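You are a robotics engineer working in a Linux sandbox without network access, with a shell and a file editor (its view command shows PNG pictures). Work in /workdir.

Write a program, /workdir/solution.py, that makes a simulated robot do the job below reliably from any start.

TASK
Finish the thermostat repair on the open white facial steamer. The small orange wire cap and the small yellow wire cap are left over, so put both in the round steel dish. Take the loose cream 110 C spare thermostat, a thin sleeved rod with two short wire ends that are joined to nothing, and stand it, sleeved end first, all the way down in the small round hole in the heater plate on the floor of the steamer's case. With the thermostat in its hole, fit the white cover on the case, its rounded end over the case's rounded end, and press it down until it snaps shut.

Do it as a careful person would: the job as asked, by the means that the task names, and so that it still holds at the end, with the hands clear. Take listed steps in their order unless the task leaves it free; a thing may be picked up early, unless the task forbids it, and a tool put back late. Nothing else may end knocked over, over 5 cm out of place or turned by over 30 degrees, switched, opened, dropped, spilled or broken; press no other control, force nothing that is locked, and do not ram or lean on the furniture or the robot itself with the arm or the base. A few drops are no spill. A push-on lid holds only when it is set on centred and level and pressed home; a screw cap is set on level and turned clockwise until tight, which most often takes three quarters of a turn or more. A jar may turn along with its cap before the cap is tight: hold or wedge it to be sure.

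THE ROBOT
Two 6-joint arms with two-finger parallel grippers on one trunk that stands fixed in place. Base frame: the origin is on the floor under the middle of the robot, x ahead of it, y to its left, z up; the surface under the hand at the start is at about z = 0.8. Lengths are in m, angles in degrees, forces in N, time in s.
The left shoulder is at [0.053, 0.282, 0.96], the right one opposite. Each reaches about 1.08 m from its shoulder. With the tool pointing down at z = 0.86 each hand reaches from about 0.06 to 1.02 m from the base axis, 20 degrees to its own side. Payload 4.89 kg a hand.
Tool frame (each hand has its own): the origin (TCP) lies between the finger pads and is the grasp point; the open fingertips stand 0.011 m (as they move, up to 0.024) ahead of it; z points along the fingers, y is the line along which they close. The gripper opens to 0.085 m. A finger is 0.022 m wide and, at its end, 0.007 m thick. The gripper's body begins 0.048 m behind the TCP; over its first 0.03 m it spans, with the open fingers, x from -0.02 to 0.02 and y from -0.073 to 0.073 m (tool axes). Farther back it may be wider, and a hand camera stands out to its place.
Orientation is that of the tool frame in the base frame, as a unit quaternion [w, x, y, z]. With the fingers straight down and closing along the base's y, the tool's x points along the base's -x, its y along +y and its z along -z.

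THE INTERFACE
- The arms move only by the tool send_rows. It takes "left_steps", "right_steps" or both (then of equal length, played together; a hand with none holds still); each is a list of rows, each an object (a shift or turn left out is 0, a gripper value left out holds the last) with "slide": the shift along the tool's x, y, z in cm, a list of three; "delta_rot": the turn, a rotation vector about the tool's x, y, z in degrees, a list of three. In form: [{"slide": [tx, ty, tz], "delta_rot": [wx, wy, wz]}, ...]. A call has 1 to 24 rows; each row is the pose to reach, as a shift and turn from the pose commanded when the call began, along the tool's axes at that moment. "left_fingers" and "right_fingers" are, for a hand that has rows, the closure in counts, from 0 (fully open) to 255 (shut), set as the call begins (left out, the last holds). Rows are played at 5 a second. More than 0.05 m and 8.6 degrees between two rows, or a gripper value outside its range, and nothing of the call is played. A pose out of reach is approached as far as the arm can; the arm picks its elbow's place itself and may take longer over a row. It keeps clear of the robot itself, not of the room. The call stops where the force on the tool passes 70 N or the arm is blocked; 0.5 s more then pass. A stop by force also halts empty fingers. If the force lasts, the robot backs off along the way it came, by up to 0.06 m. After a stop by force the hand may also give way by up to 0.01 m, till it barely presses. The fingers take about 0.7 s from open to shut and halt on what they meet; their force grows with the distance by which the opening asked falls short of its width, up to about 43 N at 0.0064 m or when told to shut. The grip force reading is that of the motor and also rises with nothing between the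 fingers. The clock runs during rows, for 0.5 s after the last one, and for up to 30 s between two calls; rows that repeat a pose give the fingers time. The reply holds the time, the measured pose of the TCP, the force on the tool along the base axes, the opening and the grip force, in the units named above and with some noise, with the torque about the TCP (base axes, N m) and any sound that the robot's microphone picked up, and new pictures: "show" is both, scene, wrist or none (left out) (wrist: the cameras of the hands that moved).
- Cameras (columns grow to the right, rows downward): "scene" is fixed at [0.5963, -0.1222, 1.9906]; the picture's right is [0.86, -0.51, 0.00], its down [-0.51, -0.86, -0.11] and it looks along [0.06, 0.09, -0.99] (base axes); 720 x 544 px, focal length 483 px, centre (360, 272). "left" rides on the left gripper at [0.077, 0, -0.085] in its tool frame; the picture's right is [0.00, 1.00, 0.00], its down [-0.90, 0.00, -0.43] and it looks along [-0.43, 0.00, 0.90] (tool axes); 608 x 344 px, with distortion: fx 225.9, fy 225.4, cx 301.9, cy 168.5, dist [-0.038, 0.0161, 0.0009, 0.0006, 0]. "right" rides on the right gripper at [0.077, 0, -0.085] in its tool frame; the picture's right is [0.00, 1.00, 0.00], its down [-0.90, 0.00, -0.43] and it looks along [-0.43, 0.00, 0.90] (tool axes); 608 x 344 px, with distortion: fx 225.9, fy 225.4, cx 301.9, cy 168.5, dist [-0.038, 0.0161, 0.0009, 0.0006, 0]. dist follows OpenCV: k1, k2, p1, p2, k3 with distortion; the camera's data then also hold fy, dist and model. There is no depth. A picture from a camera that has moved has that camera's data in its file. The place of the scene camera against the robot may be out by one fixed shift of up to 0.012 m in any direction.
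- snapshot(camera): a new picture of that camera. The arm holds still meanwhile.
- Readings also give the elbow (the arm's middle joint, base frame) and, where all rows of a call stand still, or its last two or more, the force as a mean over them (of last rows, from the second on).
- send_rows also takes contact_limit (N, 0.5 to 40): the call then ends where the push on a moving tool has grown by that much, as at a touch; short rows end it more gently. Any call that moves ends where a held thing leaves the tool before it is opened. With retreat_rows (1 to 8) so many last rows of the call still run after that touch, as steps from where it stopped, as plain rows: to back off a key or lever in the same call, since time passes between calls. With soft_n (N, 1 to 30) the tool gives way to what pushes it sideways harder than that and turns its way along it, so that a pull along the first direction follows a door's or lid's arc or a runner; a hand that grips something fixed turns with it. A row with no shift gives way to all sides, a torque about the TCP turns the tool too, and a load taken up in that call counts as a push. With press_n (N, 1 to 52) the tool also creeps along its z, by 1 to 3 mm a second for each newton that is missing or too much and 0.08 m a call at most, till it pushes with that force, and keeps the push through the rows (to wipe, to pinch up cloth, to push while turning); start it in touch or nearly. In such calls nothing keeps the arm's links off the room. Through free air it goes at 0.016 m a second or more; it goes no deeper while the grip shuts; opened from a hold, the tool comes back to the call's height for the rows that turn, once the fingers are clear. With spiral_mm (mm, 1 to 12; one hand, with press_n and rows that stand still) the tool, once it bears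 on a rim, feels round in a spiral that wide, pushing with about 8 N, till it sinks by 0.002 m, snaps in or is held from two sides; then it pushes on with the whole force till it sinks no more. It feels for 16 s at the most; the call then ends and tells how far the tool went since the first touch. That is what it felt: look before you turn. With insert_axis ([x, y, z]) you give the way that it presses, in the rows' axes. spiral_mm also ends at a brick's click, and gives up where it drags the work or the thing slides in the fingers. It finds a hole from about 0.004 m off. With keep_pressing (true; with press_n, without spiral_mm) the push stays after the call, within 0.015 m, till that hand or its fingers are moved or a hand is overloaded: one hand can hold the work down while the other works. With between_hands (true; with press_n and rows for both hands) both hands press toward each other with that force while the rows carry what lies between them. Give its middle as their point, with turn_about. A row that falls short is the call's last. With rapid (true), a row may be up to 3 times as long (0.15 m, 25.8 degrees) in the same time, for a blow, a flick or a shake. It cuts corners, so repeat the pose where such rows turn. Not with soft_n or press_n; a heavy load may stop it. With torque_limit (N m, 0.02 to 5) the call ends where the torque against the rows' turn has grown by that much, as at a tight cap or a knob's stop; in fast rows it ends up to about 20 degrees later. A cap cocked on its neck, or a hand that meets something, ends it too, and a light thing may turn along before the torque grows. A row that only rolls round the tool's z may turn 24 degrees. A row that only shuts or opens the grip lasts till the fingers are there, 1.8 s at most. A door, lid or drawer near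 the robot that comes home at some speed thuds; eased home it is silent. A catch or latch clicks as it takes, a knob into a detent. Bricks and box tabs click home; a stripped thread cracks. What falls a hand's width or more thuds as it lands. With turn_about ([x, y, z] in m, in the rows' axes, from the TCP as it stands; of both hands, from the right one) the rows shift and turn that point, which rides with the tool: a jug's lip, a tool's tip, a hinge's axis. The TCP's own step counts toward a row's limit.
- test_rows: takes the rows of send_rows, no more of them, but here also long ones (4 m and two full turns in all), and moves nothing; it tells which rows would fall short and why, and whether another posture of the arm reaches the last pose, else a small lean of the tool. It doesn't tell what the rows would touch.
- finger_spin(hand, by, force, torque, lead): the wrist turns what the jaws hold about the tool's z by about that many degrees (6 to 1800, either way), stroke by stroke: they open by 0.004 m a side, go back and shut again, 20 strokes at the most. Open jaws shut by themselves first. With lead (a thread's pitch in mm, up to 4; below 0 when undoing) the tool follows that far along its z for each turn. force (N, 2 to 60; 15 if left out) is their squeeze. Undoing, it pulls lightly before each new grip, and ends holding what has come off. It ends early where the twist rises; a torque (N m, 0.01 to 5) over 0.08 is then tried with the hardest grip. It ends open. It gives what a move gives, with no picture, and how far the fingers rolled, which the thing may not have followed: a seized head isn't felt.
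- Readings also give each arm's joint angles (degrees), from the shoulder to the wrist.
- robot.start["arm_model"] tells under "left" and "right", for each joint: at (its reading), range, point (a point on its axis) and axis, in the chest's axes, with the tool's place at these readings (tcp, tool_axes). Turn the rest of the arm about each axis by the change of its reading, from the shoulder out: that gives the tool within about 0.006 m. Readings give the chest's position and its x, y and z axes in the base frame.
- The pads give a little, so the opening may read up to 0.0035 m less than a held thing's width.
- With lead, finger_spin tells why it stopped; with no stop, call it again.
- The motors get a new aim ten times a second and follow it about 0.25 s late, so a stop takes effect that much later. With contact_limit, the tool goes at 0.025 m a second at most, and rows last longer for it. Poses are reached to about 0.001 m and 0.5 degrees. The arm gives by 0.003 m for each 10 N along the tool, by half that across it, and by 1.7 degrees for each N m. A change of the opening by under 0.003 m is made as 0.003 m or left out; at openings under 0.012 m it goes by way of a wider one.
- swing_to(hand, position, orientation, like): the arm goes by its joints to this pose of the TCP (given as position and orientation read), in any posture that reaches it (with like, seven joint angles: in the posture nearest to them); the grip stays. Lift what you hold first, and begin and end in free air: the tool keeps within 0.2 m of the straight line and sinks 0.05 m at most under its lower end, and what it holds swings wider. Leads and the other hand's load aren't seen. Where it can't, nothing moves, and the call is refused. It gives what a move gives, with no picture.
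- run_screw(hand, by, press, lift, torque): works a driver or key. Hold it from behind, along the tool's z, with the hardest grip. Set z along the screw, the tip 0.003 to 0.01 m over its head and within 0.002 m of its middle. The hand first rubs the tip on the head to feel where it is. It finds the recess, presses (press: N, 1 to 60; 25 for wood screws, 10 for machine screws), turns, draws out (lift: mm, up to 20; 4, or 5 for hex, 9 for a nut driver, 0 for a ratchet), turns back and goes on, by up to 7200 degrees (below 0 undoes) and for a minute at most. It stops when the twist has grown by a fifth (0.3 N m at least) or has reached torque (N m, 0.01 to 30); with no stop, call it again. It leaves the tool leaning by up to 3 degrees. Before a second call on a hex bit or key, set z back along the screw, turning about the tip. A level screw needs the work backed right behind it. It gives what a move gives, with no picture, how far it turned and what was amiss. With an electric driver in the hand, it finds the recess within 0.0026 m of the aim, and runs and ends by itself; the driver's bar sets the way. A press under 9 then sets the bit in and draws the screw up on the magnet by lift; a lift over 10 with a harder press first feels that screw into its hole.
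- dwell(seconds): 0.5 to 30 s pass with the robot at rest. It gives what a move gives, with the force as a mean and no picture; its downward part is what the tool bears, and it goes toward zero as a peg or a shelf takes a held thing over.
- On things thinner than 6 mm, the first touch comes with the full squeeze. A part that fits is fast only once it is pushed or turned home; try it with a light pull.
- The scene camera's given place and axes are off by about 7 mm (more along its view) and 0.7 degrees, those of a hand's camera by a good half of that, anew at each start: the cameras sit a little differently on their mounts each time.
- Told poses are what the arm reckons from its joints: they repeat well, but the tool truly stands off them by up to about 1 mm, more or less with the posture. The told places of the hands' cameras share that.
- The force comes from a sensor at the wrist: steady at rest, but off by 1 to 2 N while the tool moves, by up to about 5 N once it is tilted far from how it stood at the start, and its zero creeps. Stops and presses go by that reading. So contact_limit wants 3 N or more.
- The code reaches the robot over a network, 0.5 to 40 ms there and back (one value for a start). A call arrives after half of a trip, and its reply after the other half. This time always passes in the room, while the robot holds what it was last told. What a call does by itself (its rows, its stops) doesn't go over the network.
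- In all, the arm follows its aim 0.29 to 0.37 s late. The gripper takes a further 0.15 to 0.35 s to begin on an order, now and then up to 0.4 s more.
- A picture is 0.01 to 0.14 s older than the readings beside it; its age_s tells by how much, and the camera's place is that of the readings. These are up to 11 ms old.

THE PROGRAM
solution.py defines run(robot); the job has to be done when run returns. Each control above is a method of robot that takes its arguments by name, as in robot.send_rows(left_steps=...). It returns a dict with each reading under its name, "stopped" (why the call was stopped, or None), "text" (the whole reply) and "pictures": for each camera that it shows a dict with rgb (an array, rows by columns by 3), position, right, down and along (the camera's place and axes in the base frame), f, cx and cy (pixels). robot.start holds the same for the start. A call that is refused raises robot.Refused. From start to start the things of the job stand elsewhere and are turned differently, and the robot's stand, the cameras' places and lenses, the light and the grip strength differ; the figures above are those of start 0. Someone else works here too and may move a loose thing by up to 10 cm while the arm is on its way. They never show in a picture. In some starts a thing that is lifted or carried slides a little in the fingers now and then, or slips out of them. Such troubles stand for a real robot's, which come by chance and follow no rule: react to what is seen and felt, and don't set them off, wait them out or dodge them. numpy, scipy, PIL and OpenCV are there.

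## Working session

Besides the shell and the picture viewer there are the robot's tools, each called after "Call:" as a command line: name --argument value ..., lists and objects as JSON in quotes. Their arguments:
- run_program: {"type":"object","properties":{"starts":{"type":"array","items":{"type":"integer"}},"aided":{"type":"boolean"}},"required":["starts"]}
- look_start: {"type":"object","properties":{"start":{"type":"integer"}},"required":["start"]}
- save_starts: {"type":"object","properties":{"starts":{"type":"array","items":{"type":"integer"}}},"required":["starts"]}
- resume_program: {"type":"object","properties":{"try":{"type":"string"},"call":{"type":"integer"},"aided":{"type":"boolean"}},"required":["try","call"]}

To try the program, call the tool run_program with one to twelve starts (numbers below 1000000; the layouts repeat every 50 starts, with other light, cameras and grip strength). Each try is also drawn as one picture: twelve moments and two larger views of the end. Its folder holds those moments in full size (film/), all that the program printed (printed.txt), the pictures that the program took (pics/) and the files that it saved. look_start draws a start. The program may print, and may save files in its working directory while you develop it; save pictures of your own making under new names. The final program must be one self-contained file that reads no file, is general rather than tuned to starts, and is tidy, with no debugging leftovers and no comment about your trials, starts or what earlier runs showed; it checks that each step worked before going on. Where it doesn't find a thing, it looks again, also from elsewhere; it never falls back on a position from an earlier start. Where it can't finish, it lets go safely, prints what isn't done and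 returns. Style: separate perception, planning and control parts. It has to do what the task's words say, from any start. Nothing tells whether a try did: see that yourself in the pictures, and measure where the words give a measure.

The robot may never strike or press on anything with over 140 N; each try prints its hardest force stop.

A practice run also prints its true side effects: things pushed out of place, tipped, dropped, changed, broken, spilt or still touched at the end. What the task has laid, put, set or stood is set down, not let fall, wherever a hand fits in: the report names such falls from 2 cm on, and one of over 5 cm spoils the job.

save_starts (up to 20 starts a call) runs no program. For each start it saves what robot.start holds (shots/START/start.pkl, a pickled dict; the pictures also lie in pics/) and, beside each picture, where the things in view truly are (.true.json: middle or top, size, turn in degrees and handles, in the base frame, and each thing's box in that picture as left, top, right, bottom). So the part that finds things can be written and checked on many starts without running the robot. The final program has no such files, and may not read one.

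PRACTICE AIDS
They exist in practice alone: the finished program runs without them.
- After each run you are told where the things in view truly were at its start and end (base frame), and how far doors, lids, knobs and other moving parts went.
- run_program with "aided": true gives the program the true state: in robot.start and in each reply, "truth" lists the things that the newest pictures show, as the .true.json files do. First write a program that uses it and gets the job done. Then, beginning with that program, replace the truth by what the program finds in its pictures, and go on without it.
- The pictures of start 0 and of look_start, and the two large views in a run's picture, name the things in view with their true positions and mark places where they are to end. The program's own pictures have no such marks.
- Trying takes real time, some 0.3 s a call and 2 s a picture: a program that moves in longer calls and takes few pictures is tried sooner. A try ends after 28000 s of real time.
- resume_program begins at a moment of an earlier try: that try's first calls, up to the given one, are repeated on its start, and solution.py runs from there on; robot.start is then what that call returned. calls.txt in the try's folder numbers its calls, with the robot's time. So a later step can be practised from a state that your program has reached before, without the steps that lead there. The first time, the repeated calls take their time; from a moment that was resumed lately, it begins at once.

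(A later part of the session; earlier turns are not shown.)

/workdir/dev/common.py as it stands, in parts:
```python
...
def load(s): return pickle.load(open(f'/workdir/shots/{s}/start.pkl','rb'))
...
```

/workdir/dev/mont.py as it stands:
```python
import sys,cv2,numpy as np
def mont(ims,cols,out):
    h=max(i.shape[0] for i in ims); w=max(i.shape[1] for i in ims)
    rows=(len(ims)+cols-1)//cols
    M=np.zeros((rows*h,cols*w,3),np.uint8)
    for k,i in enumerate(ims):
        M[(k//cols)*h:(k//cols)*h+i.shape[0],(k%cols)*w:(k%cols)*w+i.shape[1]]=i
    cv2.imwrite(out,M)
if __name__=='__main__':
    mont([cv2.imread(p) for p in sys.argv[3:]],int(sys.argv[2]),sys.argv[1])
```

View /workdir/view/o0.png

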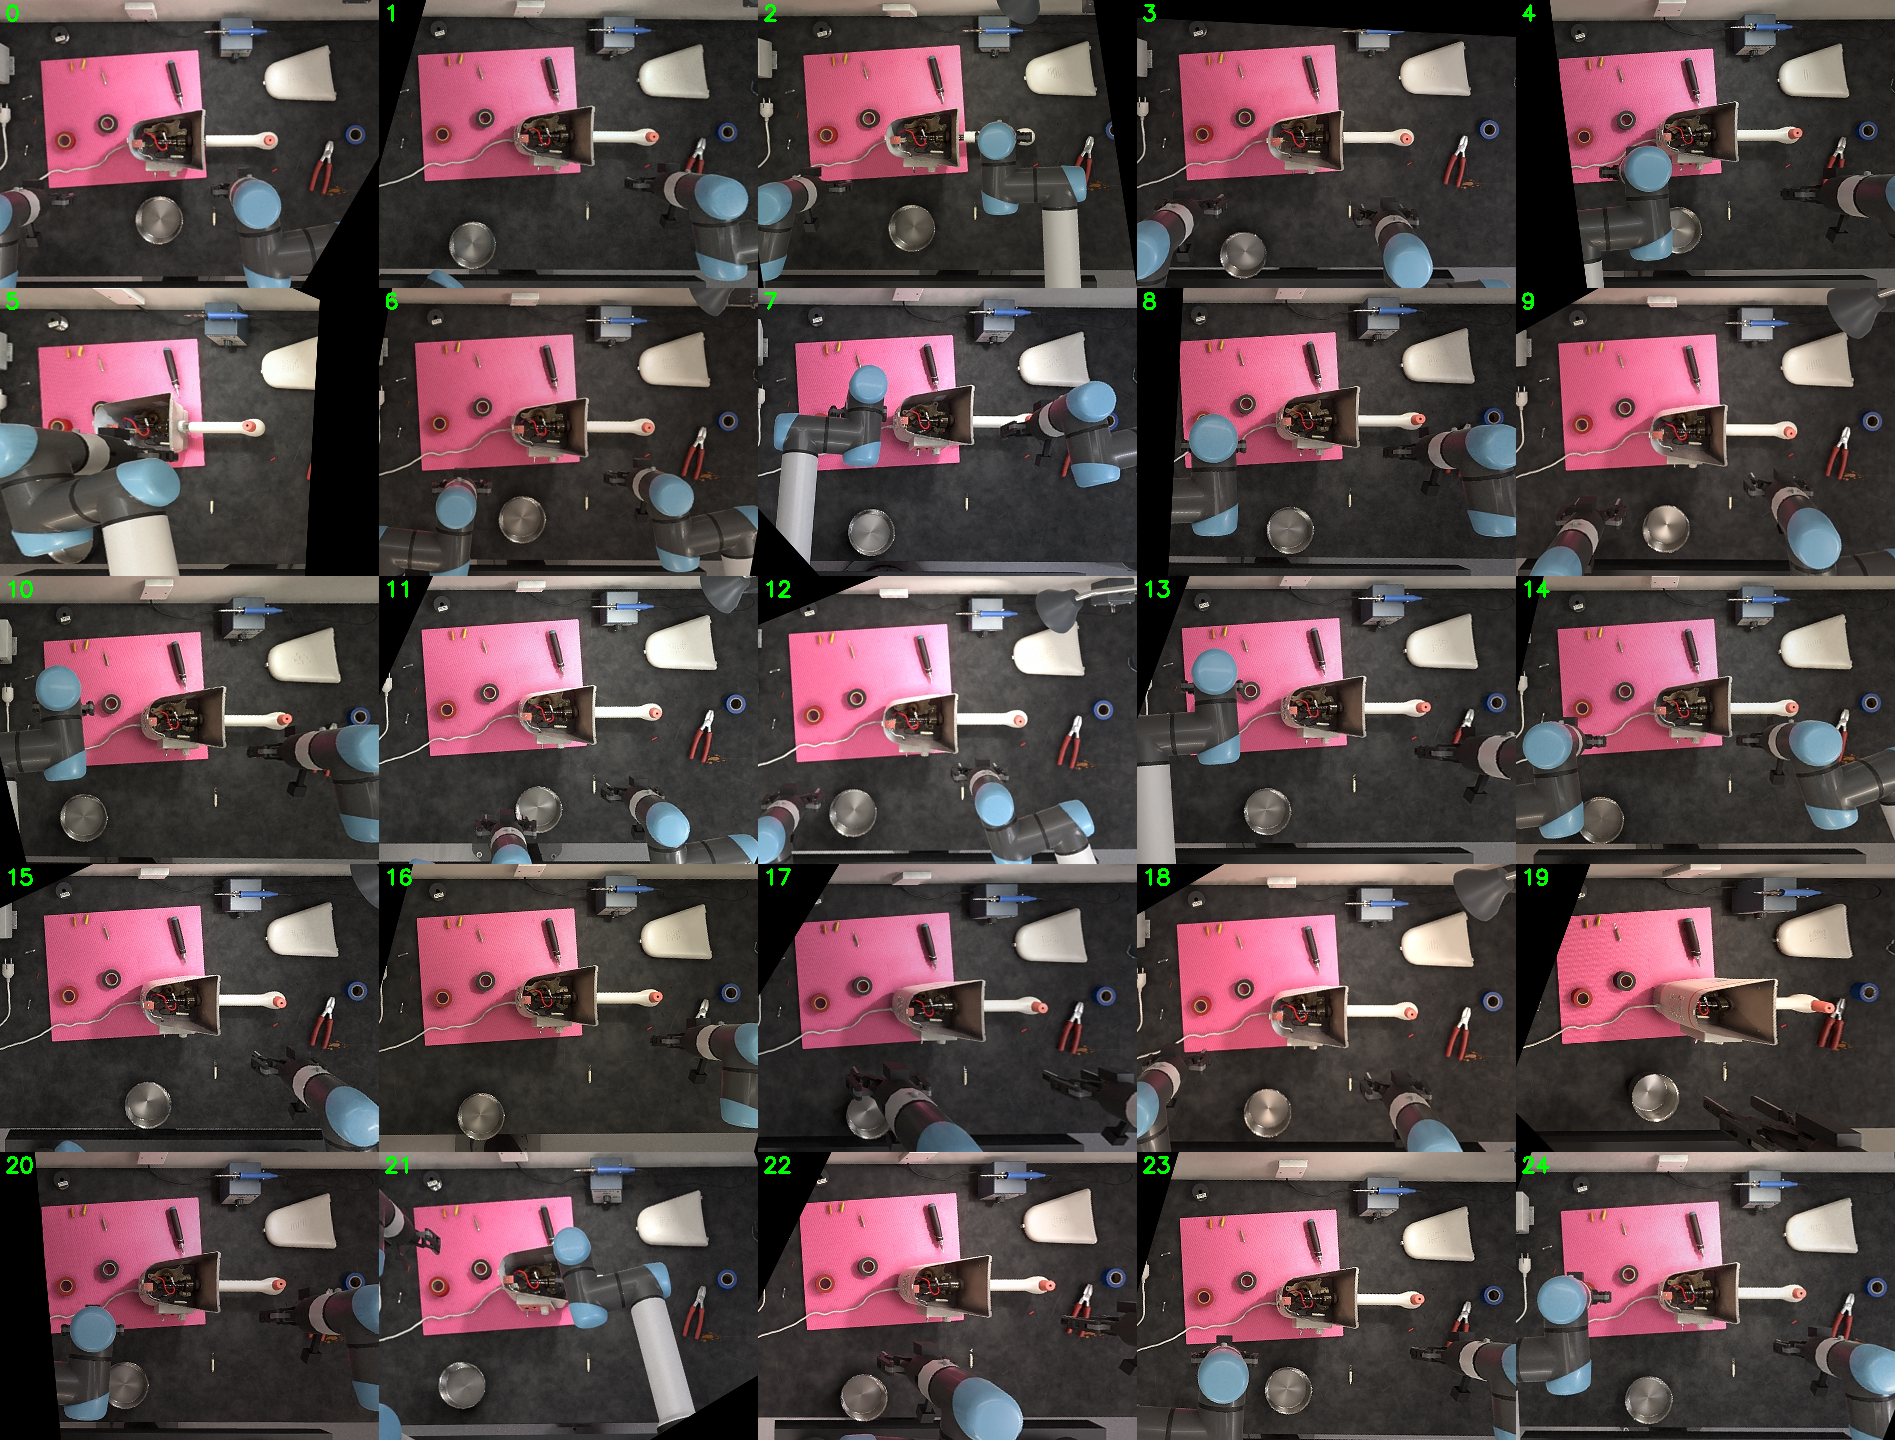

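View /workdir/view/o1.png

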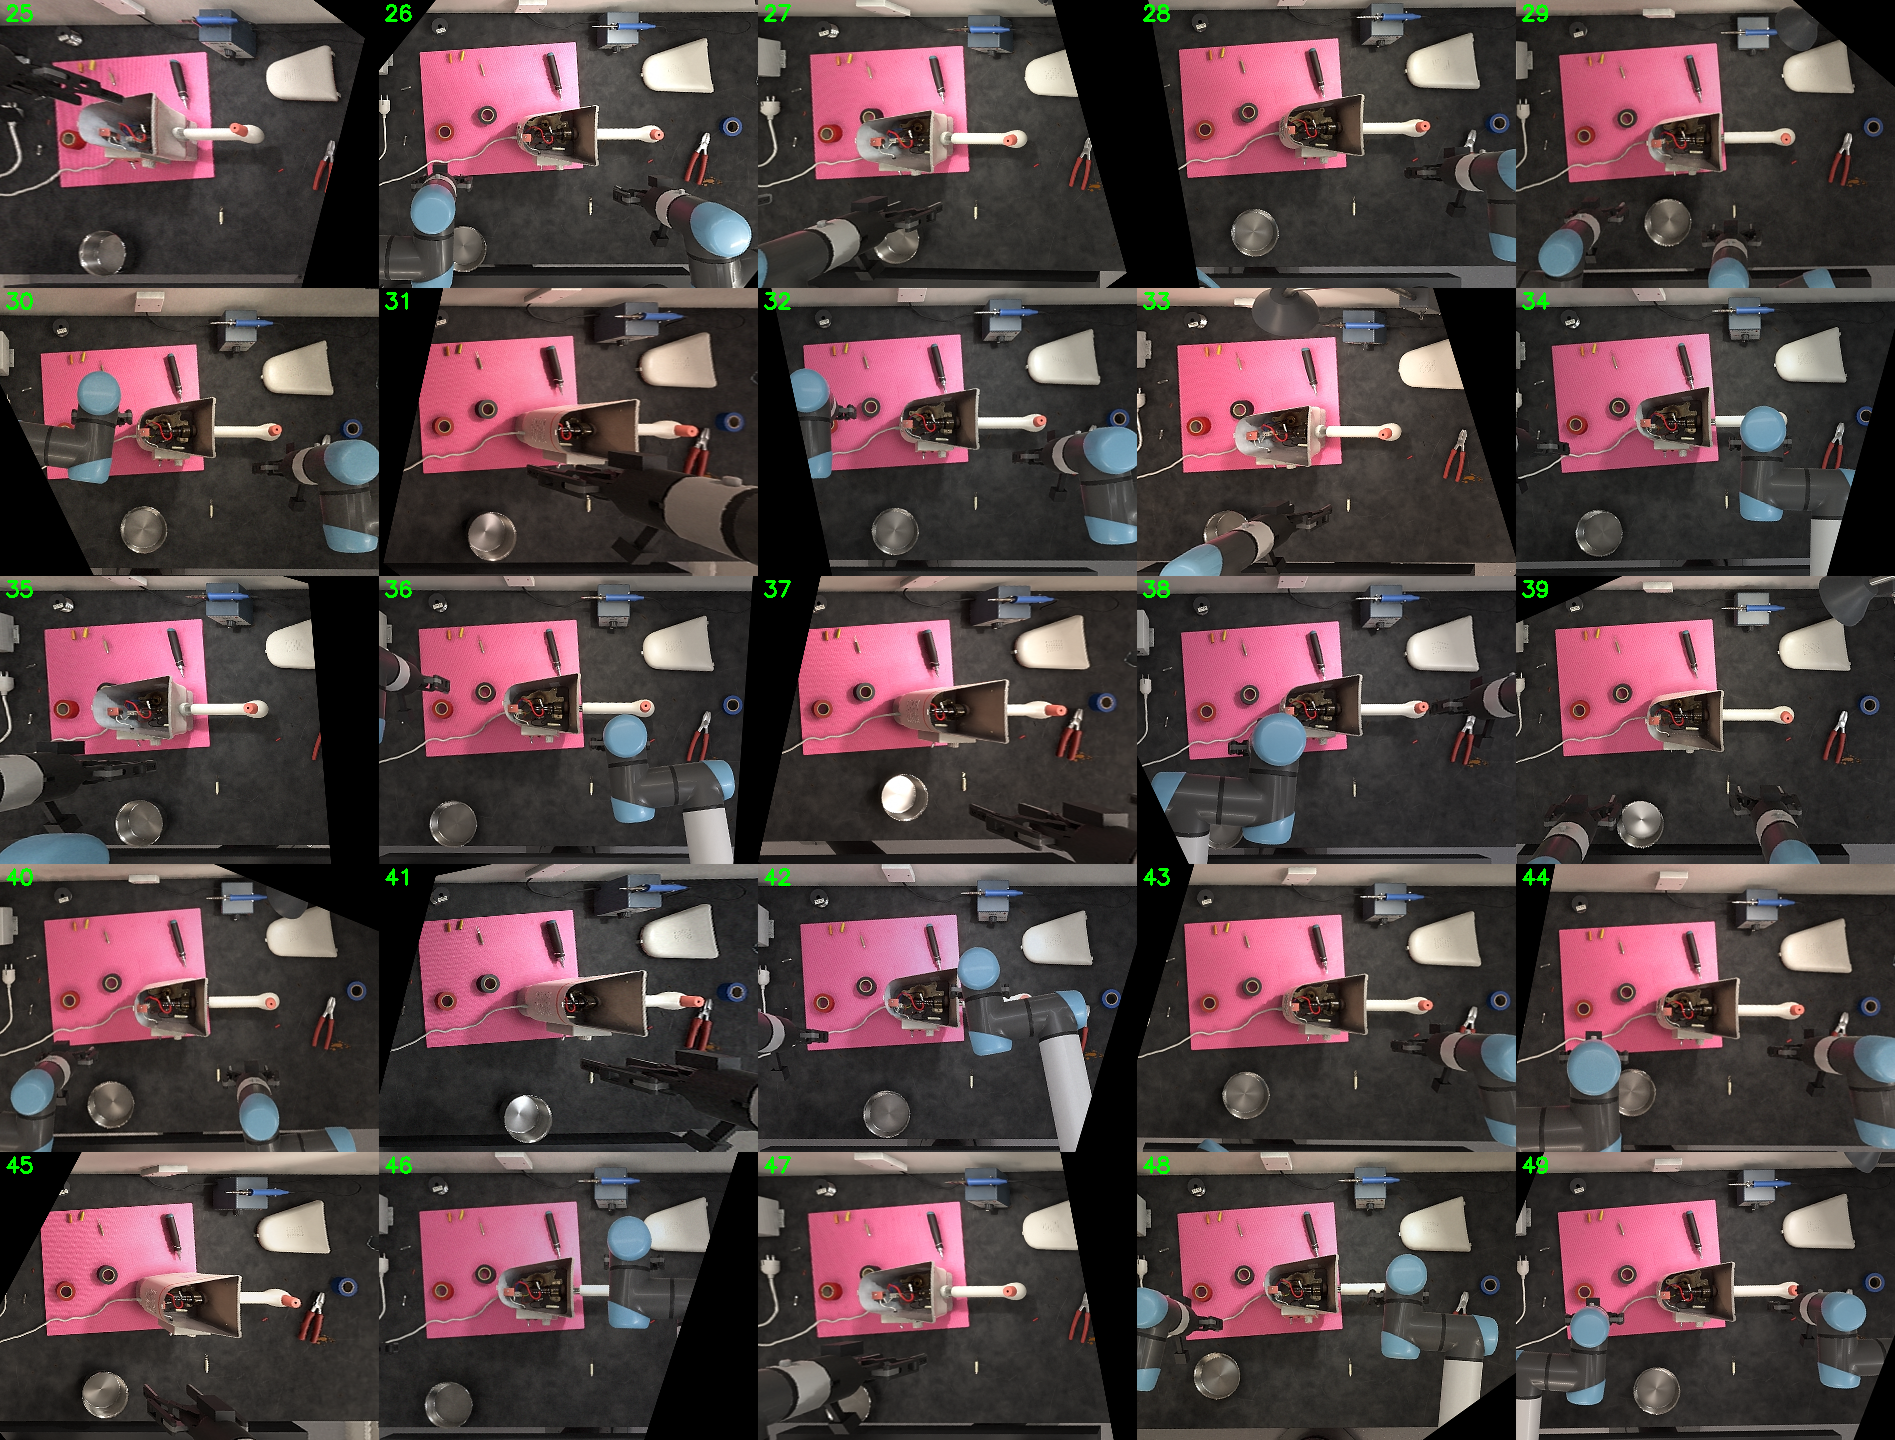

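```bash
cd /workdir; cat > dev/lib.py <<'E'
import numpy as np, cv2, pickle
from scipy.spatial.transform import Rotation as Rot
DOWN=np.array([[-1.,0,0],[0,1,0],[0,0,-1]])
CAM_P=np.array([0.077,0,-0.085])
def Rz(d): return Rot.from_euler('z',d,degrees=True).as_matrix()
def Ry(d): return Rot.from_euler('y',d,degrees=True).as_matrix()
def Rx(d): return Rot.from_euler('x',d,degrees=True).as_matrix()
def q2R(q): return Rot.from_quat([q[1],q[2],q[3],q[0]]).as_matrix()
def R2q(R):
    q=Rot.from_matrix(R).as_quat(); return [float(q[3]),float(q[0]),float(q[1]),float(q[2])]
class B:
    def __init__(s,robot):
        s.r=robot; s.last=dict(robot.start); s.n=0
    def up(s,rep):
        s.last.update(rep); return rep
    def pose(s,h): return np.array(s.last[h+'_position'],float),q2R(s.last[h+'_orientation'])
    def rows(s,h,p,R,step=0.04,astep=7,nmin=1):
        p0,R0=s.pose(h); d=R0.T@(np.asarray(p)-p0); w=Rot.from_matrix(R0.T@R).as_rotvec(degrees=True)
        n=int(max(nmin,np.ceil(np.linalg.norm(d)/step),np.ceil(np.linalg.norm(w)/astep)))
        return [{'slide':(d*100*k/n).tolist(),'delta_rot':(w*k/n).tolist()} for k in range(1,n+1)]
    def move(s,h,p,R=None,g=None,step=0.04,astep=7,hold=0,**kw):
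        if R is None: R=s.pose(h)[1]
        while True:
            rows=s.rows(h,p,R,step,astep); last=len(rows)+hold<=24
            rows=rows+[rows[-1]]*hold if last else rows[:min(24,len(rows)-1)]
            a={h+'_steps':rows}
            if g is not None: a[h+'_fingers']=int(g)
            rep=s.up(s.r.send_rows(**a,**kw))
            if rep['stopped']: print('STOP',h,rep['stopped'])
            if last or rep['stopped']: return rep
    def move2(s,pl,Rl,pr,Rr,step=0.04,astep=7,gl=None,gr=None,hold=0,**kw):
        while True:
            n=max(len(s.rows('left',pl,Rl,step,astep)),len(s.rows('right',pr,Rr,step,astep)))
            l=s.rows('left',pl,Rl,step,astep,n); r=s.rows('right',pr,Rr,step,astep,n)
            last=n+hold<=24
            l=l+[l[-1]]*hold if last else l[:min(24,n-1)]; r=r+[r[-1]]*hold if last else r[:min(24,n-1)]
            a={}
            if gl is not None: a['left_fingers']=gl
            if gr is not None: a['right_fingers']=gr
            rep=s.up(s.r.send_rows(left_steps=l,right_steps=r,**a,**kw))
            if rep['stopped']: print('STOP2',rep['stopped'])
            if last or rep['stopped']: return rep
    def grip(s,h,g,n=1):
        return s.up(s.r.send_rows(**{h+'_steps':[{}]*n,h+'_fingers':int(g)}))
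    def snap(s,c,name=None):
        rep=s.r.snapshot(camera=c); p=rep['pictures'][c]
        s.up({k:v for k,v in rep.items() if k!='pictures'})
        name=name or f'p{s.n:02d}'; s.n+=1
        p=dict(p); p['truth']=rep.get('truth')
        for h in ['left','right']: p[h+'_pose']=s.pose(h); p[h+'_width']=s.last[h+'_gripper_width']
        pickle.dump(p,open(name+'.pkl','wb')); return p
    def say(s,h,t=''):
        L=s.last; p,R=s.pose(h)
        print(t,h,'p',p.round(4),'z',R[:,2].round(3),'F',L[h+'_ft_force'],'T',L[h+'_wrist_torque'],'w',L[h+'_gripper_width'],'g',L[h+'_grasp_force'],'J',L[h+'_joint angles'],flush=True)
    def cam_at(s,h,c,R,**kw):
        return s.move(h,np.asarray(c)-R@CAM_P,R,hold=1,**kw)
E
cat > dev/e1.py <<'E'
def run(robot):
    b=B(robot)
    h='right'
    V=Ry(25.5)@DOWN
    print(V)
    # steamer from above
    for i,(c,R) in enumerate([((0.62,0.0,1.17),V),((0.673,0.01,1.11),V),((0.65,0.01,1.09),V),((0.673,-0.03,1.09),V),((0.673,0.05,1.09),V),((0.70,0.01,1.09),V)]):
        if i==0: b.move('left',[0.5,0.45,1.15],DOWN)
        b.cam_at(h,c,R); b.say(h); b.snap(h,f's{i}')
    b.move(h,[0.6,-0.2,1.1],DOWN)
    for i,(c,R) in enumerate([((0.80,-0.43,1.10),V),((0.83,-0.33,0.98),V),((0.83,-0.43,0.98),V),((0.83,-0.53,0.98),V),((0.70,-0.43,0.96),DOWN),((0.66,-0.43,0.93),Ry(-20)@DOWN)]):
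        b.cam_at(h,c,R); b.say(h); b.snap(h,f'c{i}')
    b.move(h,[0.6,-0.4,1.05],DOWN)
    b.move(h,[0.42,-0.15,1.0],DOWN)
    b.cam_at(h,(0.401,-0.15,0.95),V); b.snap(h,'t0')
    b.move(h,[0.401,-0.15,0.85],DOWN); b.snap(h,'t1')
    b.move(h,[0.42,-0.25,1.1],DOWN)
    h='left'
    b.move(h,[0.87,0.3,1.0],DOWN); b.snap(h,'k0')
    b.move(h,[0.89,0.3,0.87],DOWN); b.snap(h,'k1'); b.say(h)
    rep=b.move(h,[0.6,0.3,1.0],DOWN); print(rep['text'])
E
cat dev/lib.py dev/e1.py > solution.py
```

```text
(no output)
```

Call:
run_program --starts '[0]' --aided true

```text
start 0: the program ran to its end; ended at 40 s after 38 calls; force stops 0; side effects: none; picture: runs/004_start0/film.png
truly, at the start (base frame, m): wire cap middle [0.894, 0.316, 0.81], turned 96.0 degrees; steel parts dish middle [0.394, 0.026, 0.821], turned -82.0 degrees; wire cap middle [0.902, 0.277, 0.81], turned 79.0 degrees; spare thermostat middle [0.401, -0.15, 0.804], turned 90.0 degrees; heater hole top [0.673, 0.01, 0.819], turned -90.0 degrees; facial steamer middle [0.645, -0.008, 0.875], turned -90.0 degrees; steam nozzle middle [0.645, -0.25, 0.87], turned to 0.0 degrees (shut 0.0, open 90.0); heat knob middle [0.545, -0.024, 0.889], turned to 35.0 degrees (shut -35.0, open 35.0); white lamp lead middle [0.619, 0.076, 0.881]; steamer power switch middle [0.542, 0.031, 0.884], turned to -25.0 degrees (shut -25.0, open 25.0); insulating tape middle [0.65, 0.335, 0.814], turned 50.0 degrees; wired thermostat middle [0.596, -0.032, 0.844], turned 177.0 degrees; blue wire middle [0.661, 0.064, 0.871]; brown wire middle [0.619, 0.055, 0.851]; red wire middle [0.646, 0.04, 0.884]; thermostat lead middle [0.614, -0.004, 0.861]
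truly, at the end (base frame, m): wire cap middle [0.894, 0.316, 0.81], turned 96.0 degrees; steel parts dish middle [0.394, 0.026, 0.821], turned -82.0 degrees; wire cap middle [0.902, 0.277, 0.81], turned 79.0 degrees; spare thermostat middle [0.401, -0.15, 0.804], turned 90.0 degrees; heater hole top [0.673, 0.01, 0.819], turned -90.0 degrees; facial steamer middle [0.645, -0.008, 0.875], turned -90.0 degrees; insulating tape middle [0.65, 0.335, 0.814], turned 50.0 degrees; insulating tape middle [0.705, 0.195, 0.814], turned -70.0 degrees; blue wire middle [0.661, 0.064, 0.871]; foam mat middle [0.721, 0.147, 0.802], turned -86.0 degrees; steamer cord middle [0.543, 0.491, 0.807]; brown wire middle [0.619, 0.055, 0.851]; red wire middle [0.646, 0.04, 0.884]; steamer power switch middle [0.542, 0.031, 0.884], turned to -25.0 degrees (shut -25.0, open 25.0); thermostat lead middle [0.599, 0.02, 0.842]; steam nozzle middle [0.645, -0.25, 0.87], turned to 0.0 degrees (shut 0.0, open 90.0)
truly, parts that move: steam nozzle turns from 0 (shut) to 90 (open) degrees: 0 at the start, 0 to 0 on the way, 0 at the end; heat knob turns from -35 (shut) to 35 (open) degrees: 35 at the start, 35 to 35 on the way, 35 at the end; steamer power switch turns from -25 (shut) to 25 (open) degrees: -25 at the start, -25 to -25 on the way, -25 at the end; arm set screw turns from 0 (shut) to 540 (open) degrees: 0 at the start, 0 to 0 on the way, 0 at the end; rear strap screw turns from 0 (shut) to 540 (open) degrees: 0 at the start, 0 to 0 on the way, 0 at the end; corner plate screw turns from 0 (shut) to 540 (open) degrees: 0 at the start, 0 to 0 on the way, 0 at the end; front strap screw turns from 0 (shut) to 540 (open) degrees: 0 at the start, 0 to 0 on the way, 0 at the end; nose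 plate screw turns from 0 (shut) to 540 (open) degrees: 0 at the start, 0 to 0 on the way, 0 at the end
, -0.2] T [0.13, -0.08, -0.04] w 0.0853 g 0.1 J [18.4, 56.6, 0.0, 26.7, 58.9, 82.3, 16.6]
 right p [0.7039 0.0288 0.9796] z [-0.424  0.009 -0.906] F [-0.4, -0.9, -0.2] T [0.16, -0.05, -0.07] w 0.0853 g 0.1 J [22.0, 69.5, 0.0, 1.2, 47.4, 80.4, 20.3]
 right p [0.7067 0.0255 0.979 ] z [-0.422  0.011 -0.907] F [-0.8, -1.1, -0.5] T [0.16, -0.08, -0.07] w 0.0853 g 0.0 J [21.8, 69.6, 0.0, 1.1, 47.4, 80.4, 20.1]
 right p [ 0.8242 -0.4245  0.9944] z [-0.411 -0.002 -0.912] F [-0.7, -0.7, -0.4] T [0.14, -0.08, -0.05] w 0.0853 g 0.0 J [-9.2, 67.9, 0.0, 1.9, 45.8, 93.9, -8.2]
 right p [ 0.845  -0.3673  0.9193] z [-0.414 -0.002 -0.91 ] F [-0.5, -0.6, -0.1] T [0.1, -0.07, -0.03] w 0.0853 g 0.0 J [-5.3, 71.5, 0.0, 5.8, 53.0, 92.3, -4.6]
 right p [ 0.8527 -0.4025  0.8913] z [-0.422  0.004 -0.907] F [-0.8, -0.6, -0.3] T [0.08, -0.08, -0.02] w 0.0853 g 0.1 J [-7.5, 75.4, 0.0, 2.0, 52.7, 93.0, -6.8]
STOP right stopped in row 3 (right hand): the arm was blocked (hand on something outside); the commanded pose is now the measured one
 right p [ 0.8539 -0.4427  0.8844] z [-0.422  0.002 -0.907] F [-0.1, -0.7, -0.1] T [0.1, -0.01, -0.04] w 0.0853 g 0.1 J [-10.1, 75.4, 0.0, 3.1, 53.9, 94.2, -9.2]
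 right p [ 0.7774 -0.4316  0.8745] z [ 0.004 -0.004 -1.   ] F [-0.4, -0.8, -0.1] T [0.14, -0.06, -0.03] w 0.0853 g 0.1 J [-11.6, 37.2, 0.0, 80.5, 118.0, 90.2, -11.5]
 right p [ 0.7618 -0.4293  0.8766] z [ 0.341  0.005 -0.94 ] F [0.9, -0.2, 0.9] T [0.02, 0.15, -0.04] w 0.0853 g 0.1 J [-13.5, 30.2, 0.0, 100.6, 150.2, 85.2, -12.9]
 left p [0.8906 0.3004 0.8706] z [ 0.  0. -1.] F [0.2, 0.1, 0.4] T [-0.02, 0.02, 0.0] w 0.0853 g 0.0 J [-1.0, 54.9, 0.0, 48.7, 103.5, 90.0, -1.0]
clock: 40.0
left_position: [0.599, 0.3003, 0.9987]
left_orientation: [0.003, 0.0, 1.0, -0.001]
left_ft_force: [0.0, -0.3, -0.1]
left_wrist_torque: [0.03, 0.0, 0.0]
left_gripper_width: 0.0853
left_grasp_force: 0.0
left_joint angles: [-1.6, 9.2, 0.0, 101.6, 111.2, 89.9, -1.6]
left_elbow: [0.1281, 0.415, 1.38]
right_position: [0.4207, -0.2483, 1.1001]
right_orientation: [-0.002, -0.001, 1.0, -0.003]
right_ft_force: [-0.3, -0.8, -0.2]
right_wrist_torque: [0.12, -0.06, -0.02]
right_gripper_width: 0.0853
right_grasp_force: 0.1
right_joint angles: [6.0, -15.4, 0.0, 109.4, 93.7, 90.3, 6.0]
right_elbow: [-0.0529, -0.4249, 1.3701]
left joints allow a turn about the tool's z of: [170.0, -170.0]
chest position: [-0.0003, -0.0002, 0.96]
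chest axes: [[1.0, 0.0001, 0.0001], [-0.0001, 1.0, 0.0001], [-0.0001, -0.0001, 1.0]]
stops so far: 1
```

```bash
cd /workdir; ls runs/004_start0 runs/004_start0/*/; head -20 runs/004_start0/printed.txt; cat runs/004_start0/calls.txt | head -12
```

```text
runs/004_start0:
c0.pkl
c1.pkl
c2.pkl
c3.pkl
c4.pkl
c5.pkl
calls.txt
film
film.png
k0.pkl
k1.pkl
pics
printed.txt
s0.pkl
s1.pkl
s2.pkl
s3.pkl
s4.pkl
s5.pkl
solution.py
t0.pkl
t1.pkl

runs/004_start0/film/:
00_0s.png
01_5s.png
02_5s.png
03_13s.png
04_19s.png
05_19s.png
06_26s.png
07_26s.png
08_31s.png
09_38s.png
10_38s.png
11_40s.png

runs/004_start0/pics/:
000_left.json
000_left.png
000_right.json
000_right.png
000_scene.json
000_scene.png
003_right.json
003_right.png
006_right.json
006_right.png
008_right.json
008_right.png
010_right.json
010_right.png
012_right.json
012_right.png
014_right.json
014_right.png
018_right.json
018_right.png
020_right.json
020_right.png
023_right.json
023_right.png
025_right.json
025_right.png
027_right.json
027_right.png
029_right.json
029_right.png
034_right.json
034_right.png
037_right.json
037_right.png
040_left.json
040_left.png
043_left.json
043_left.png
[[-0.90258528  0.         -0.4305111 ]
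 [ 0.          1.          0.        ]
 [ 0.4305111   0.         -0.90258528]]
 right p [6.5270e-01 3.0000e-04 1.0595e+00] z [-0.433 -0.004 -0.901] F [-0.5, -0.8, -0.5] T [0.13, -0.05, -0.05] w 0.0853 g 0.0 J [21.7, 51.1, 0.0, 25.3, 52.4, 81.0, 19.6]
 right p [0.7053 0.0088 1.    ] z [-0.427  0.007 -0.904] F [-0.6, -0.8, -0.1] T [0.15, -0.09, -0.06] w 0.0853 g 0.0 J [20.8, 66.7, 0.0, 3.9, 46.9, 80.9, 19.1]
 right p [0.6843 0.011  0.9811] z [-0.433 -0.004 -0.901] F [-0.3, -1.1, -0.2] T [0.17, -0.05, -0.07] w 0.0853 g 0.1 J [21.6, 56.9, 0.0, 26.1, 58.9, 81.1, 19.5]
 right p [ 0.7056 -0.0298  0.9799] z [-0.431 -0.002 -0.902] F [-0.6, -0.8, -0.2] T [0.13, -0.08, -0.04] w 0.0853 g 0.1 J [18.4, 56.6, 0.0, 26.7, 58.9, 82.3, 16.6]
 right p [0.7039 0.0288 0.9796] z [-0.424  0.009 -0.906] F [-0.4, -0.9, -0.2] T [0.16, -0.05, -0.07] w 0.0853 g 0.1 J [22.0, 69.5, 0.0, 1.2, 47.4, 80.4, 20.3]
 right p [0.7067 0.0255 0.979 ] z [-0.422  0.011 -0.907] F [-0.8, -1.1, -0.5] T [0.16, -0.08, -0.07] w 0.0853 g 0.0 J [21.8, 69.6, 0.0, 1.1, 47.4, 80.4, 20.1]
 right p [ 0.8242 -0.4245  0.9944] z [-0.411 -0.002 -0.912] F [-0.7, -0.7, -0.4] T [0.14, -0.08, -0.05] w 0.0853 g 0.0 J [-9.2, 67.9, 0.0, 1.9, 45.8, 93.9, -8.2]
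 right p [ 0.845  -0.3673  0.9193] z [-0.414 -0.002 -0.91 ] F [-0.5, -0.6, -0.1] T [0.1, -0.07, -0.03] w 0.0853 g 0.0 J [-5.3, 71.5, 0.0, 5.8, 53.0, 92.3, -4.6]
 right p [ 0.8527 -0.4025  0.8913] z [-0.422  0.004 -0.907] F [-0.8, -0.6, -0.3] T [0.08, -0.08, -0.02] w 0.0853 g 0.1 J [-7.5, 75.4, 0.0, 2.0, 52.7, 93.0, -6.8]
STOP right stopped in row 3 (right hand): the arm was blocked (hand on something outside); the commanded pose is now the measured one
 right p [ 0.8539 -0.4427  0.8844] z [-0.422  0.002 -0.907] F [-0.1, -0.7, -0.1] T [0.1, -0.01, -0.04] w 0.0853 g 0.1 J [-10.1, 75.4, 0.0, 3.1, 53.9, 94.2, -9.2]
 right p [ 0.7774 -0.4316  0.8745] z [ 0.004 -0.004 -1.   ] F [-0.4, -0.8, -0.1] T [0.14, -0.06, -0.03] w 0.0853 g 0.1 J [-11.6, 37.2, 0.0, 80.5, 118.0, 90.2, -11.5]
 right p [ 0.7618 -0.4293  0.8766] z [ 0.341  0.005 -0.94 ] F [0.9, -0.2, 0.9] T [0.02, 0.15, -0.04] w 0.0853 g 0.1 J [-13.5, 30.2, 0.0, 100.6, 150.2, 85.2, -12.9]
 left p [0.8906 0.3004 0.8706] z [ 0.  0. -1.] F [0.2, 0.1, 0.4] T [-0.02, 0.02, 0.0] w 0.0853 g 0.0 J [-1.0, 54.9, 0.0, 48.7, 103.5, 90.0, -1.0]
clock: 40.0
left_position: [0.599, 0.3003, 0.9987]
left_orientation: [0.003, 0.0, 1.0, -0.001]
1 1.6 s send_rows
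2 3.8 s send_rows
3 3.9 s snapshot
4 5.5 s send_rows
5 5.5 s snapshot
6 6.5 s send_rows
7 6.6 s snapshot
8 7.8 s send_rows
9 7.8 s snapshot
10 9.1 s send_rows
11 9.1 s snapshot
12 10.1 s send_rows
```

View /workdir/runs/004_start0/film.png

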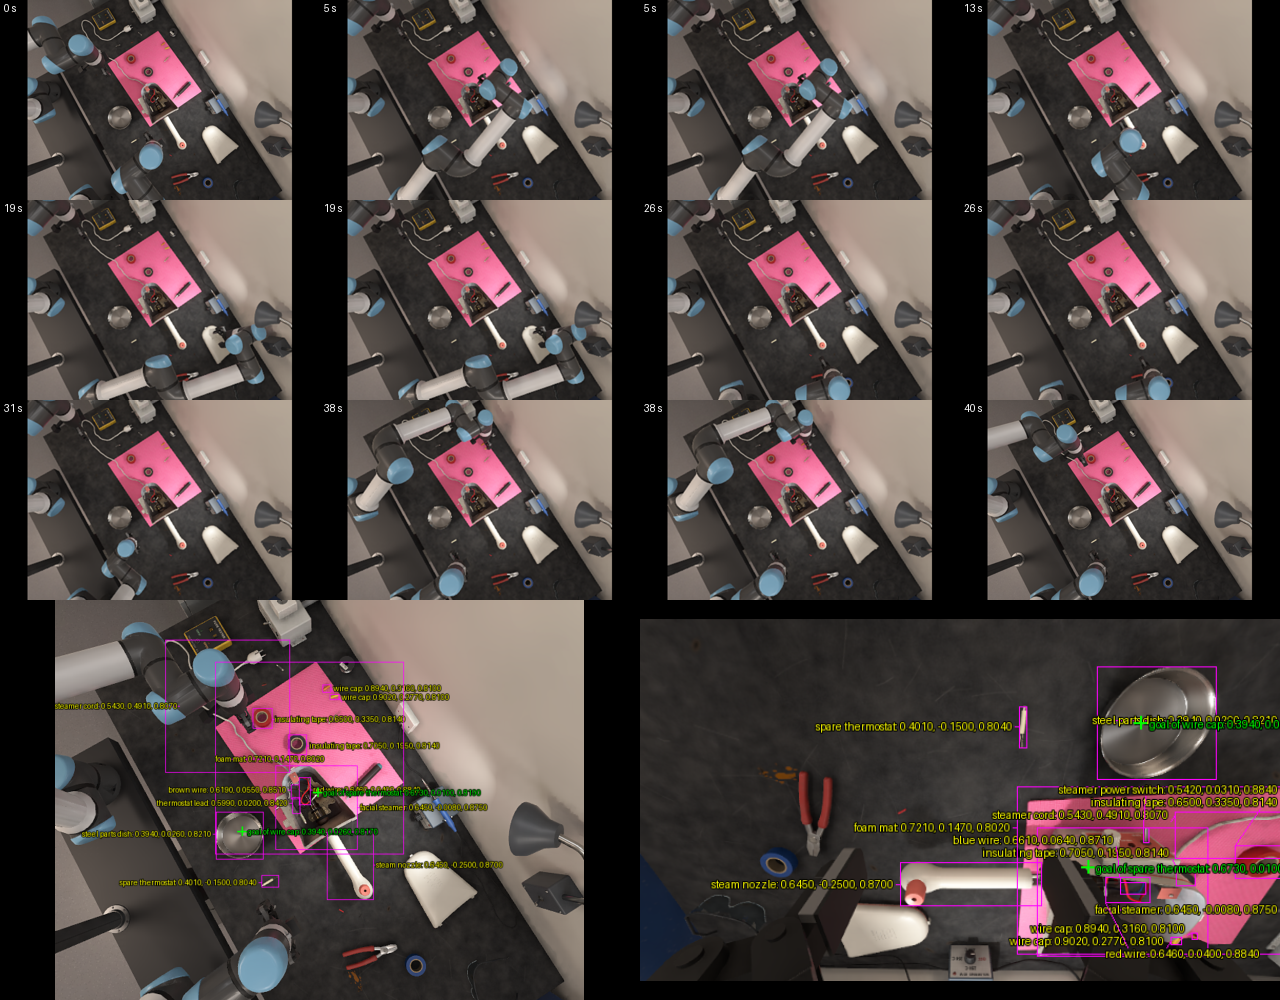

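```bash
cd /workdir; cat > dev/show.py <<'E'
import sys,pickle,cv2,numpy as np
sys.path.insert(0,'/workdir/dev')
from mont import mont
# show.py out cols scale dir names... ; name may have :x0,y0,x1,y1 crop
out,cols,sc,d=sys.argv[1],int(sys.argv[2]),float(sys.argv[3]),sys.argv[4]
import os
g=float(os.environ.get('G',1))
ims=[]
for n in sys.argv[5:]:
    crop=None
    if ':' in n: n,c=n.split(':'); crop=list(map(int,c.split(',')))
    if os.path.exists(f'{d}/{n}.pkl'): im=pickle.load(open(f'{d}/{n}.pkl','rb'))['rgb'][...,::-1]
    else: im=cv2.imread(f'{d}/{n}' + ('' if n.endswith('.png') else '.png'))
    if crop: im=im[crop[1]:crop[3],crop[0]:crop[2]]
    im=cv2.resize(im,None,fx=sc,fy=sc,interpolation=cv2.INTER_CUBIC)
    if g!=1: im=(255*(im/255.)**g).astype(np.uint8)
    cv2.putText(im,n,(4,14),0,0.5,(0,255,0),1); ims.append(im)
mont(ims,cols,'/workdir/view/'+out+'.png')
E
G=0.7 python3 dev/show.py a 2 2.2 runs/004_start0 s0:130,30,480,300 s1:130,30,480,300 s2:130,30,480,300 s3:130,30,480,300
python3 dev/show.py b 2 1.3 runs/004_start0 c0 c1 c2 c3 c4 c5
```

```text
(no output)
```

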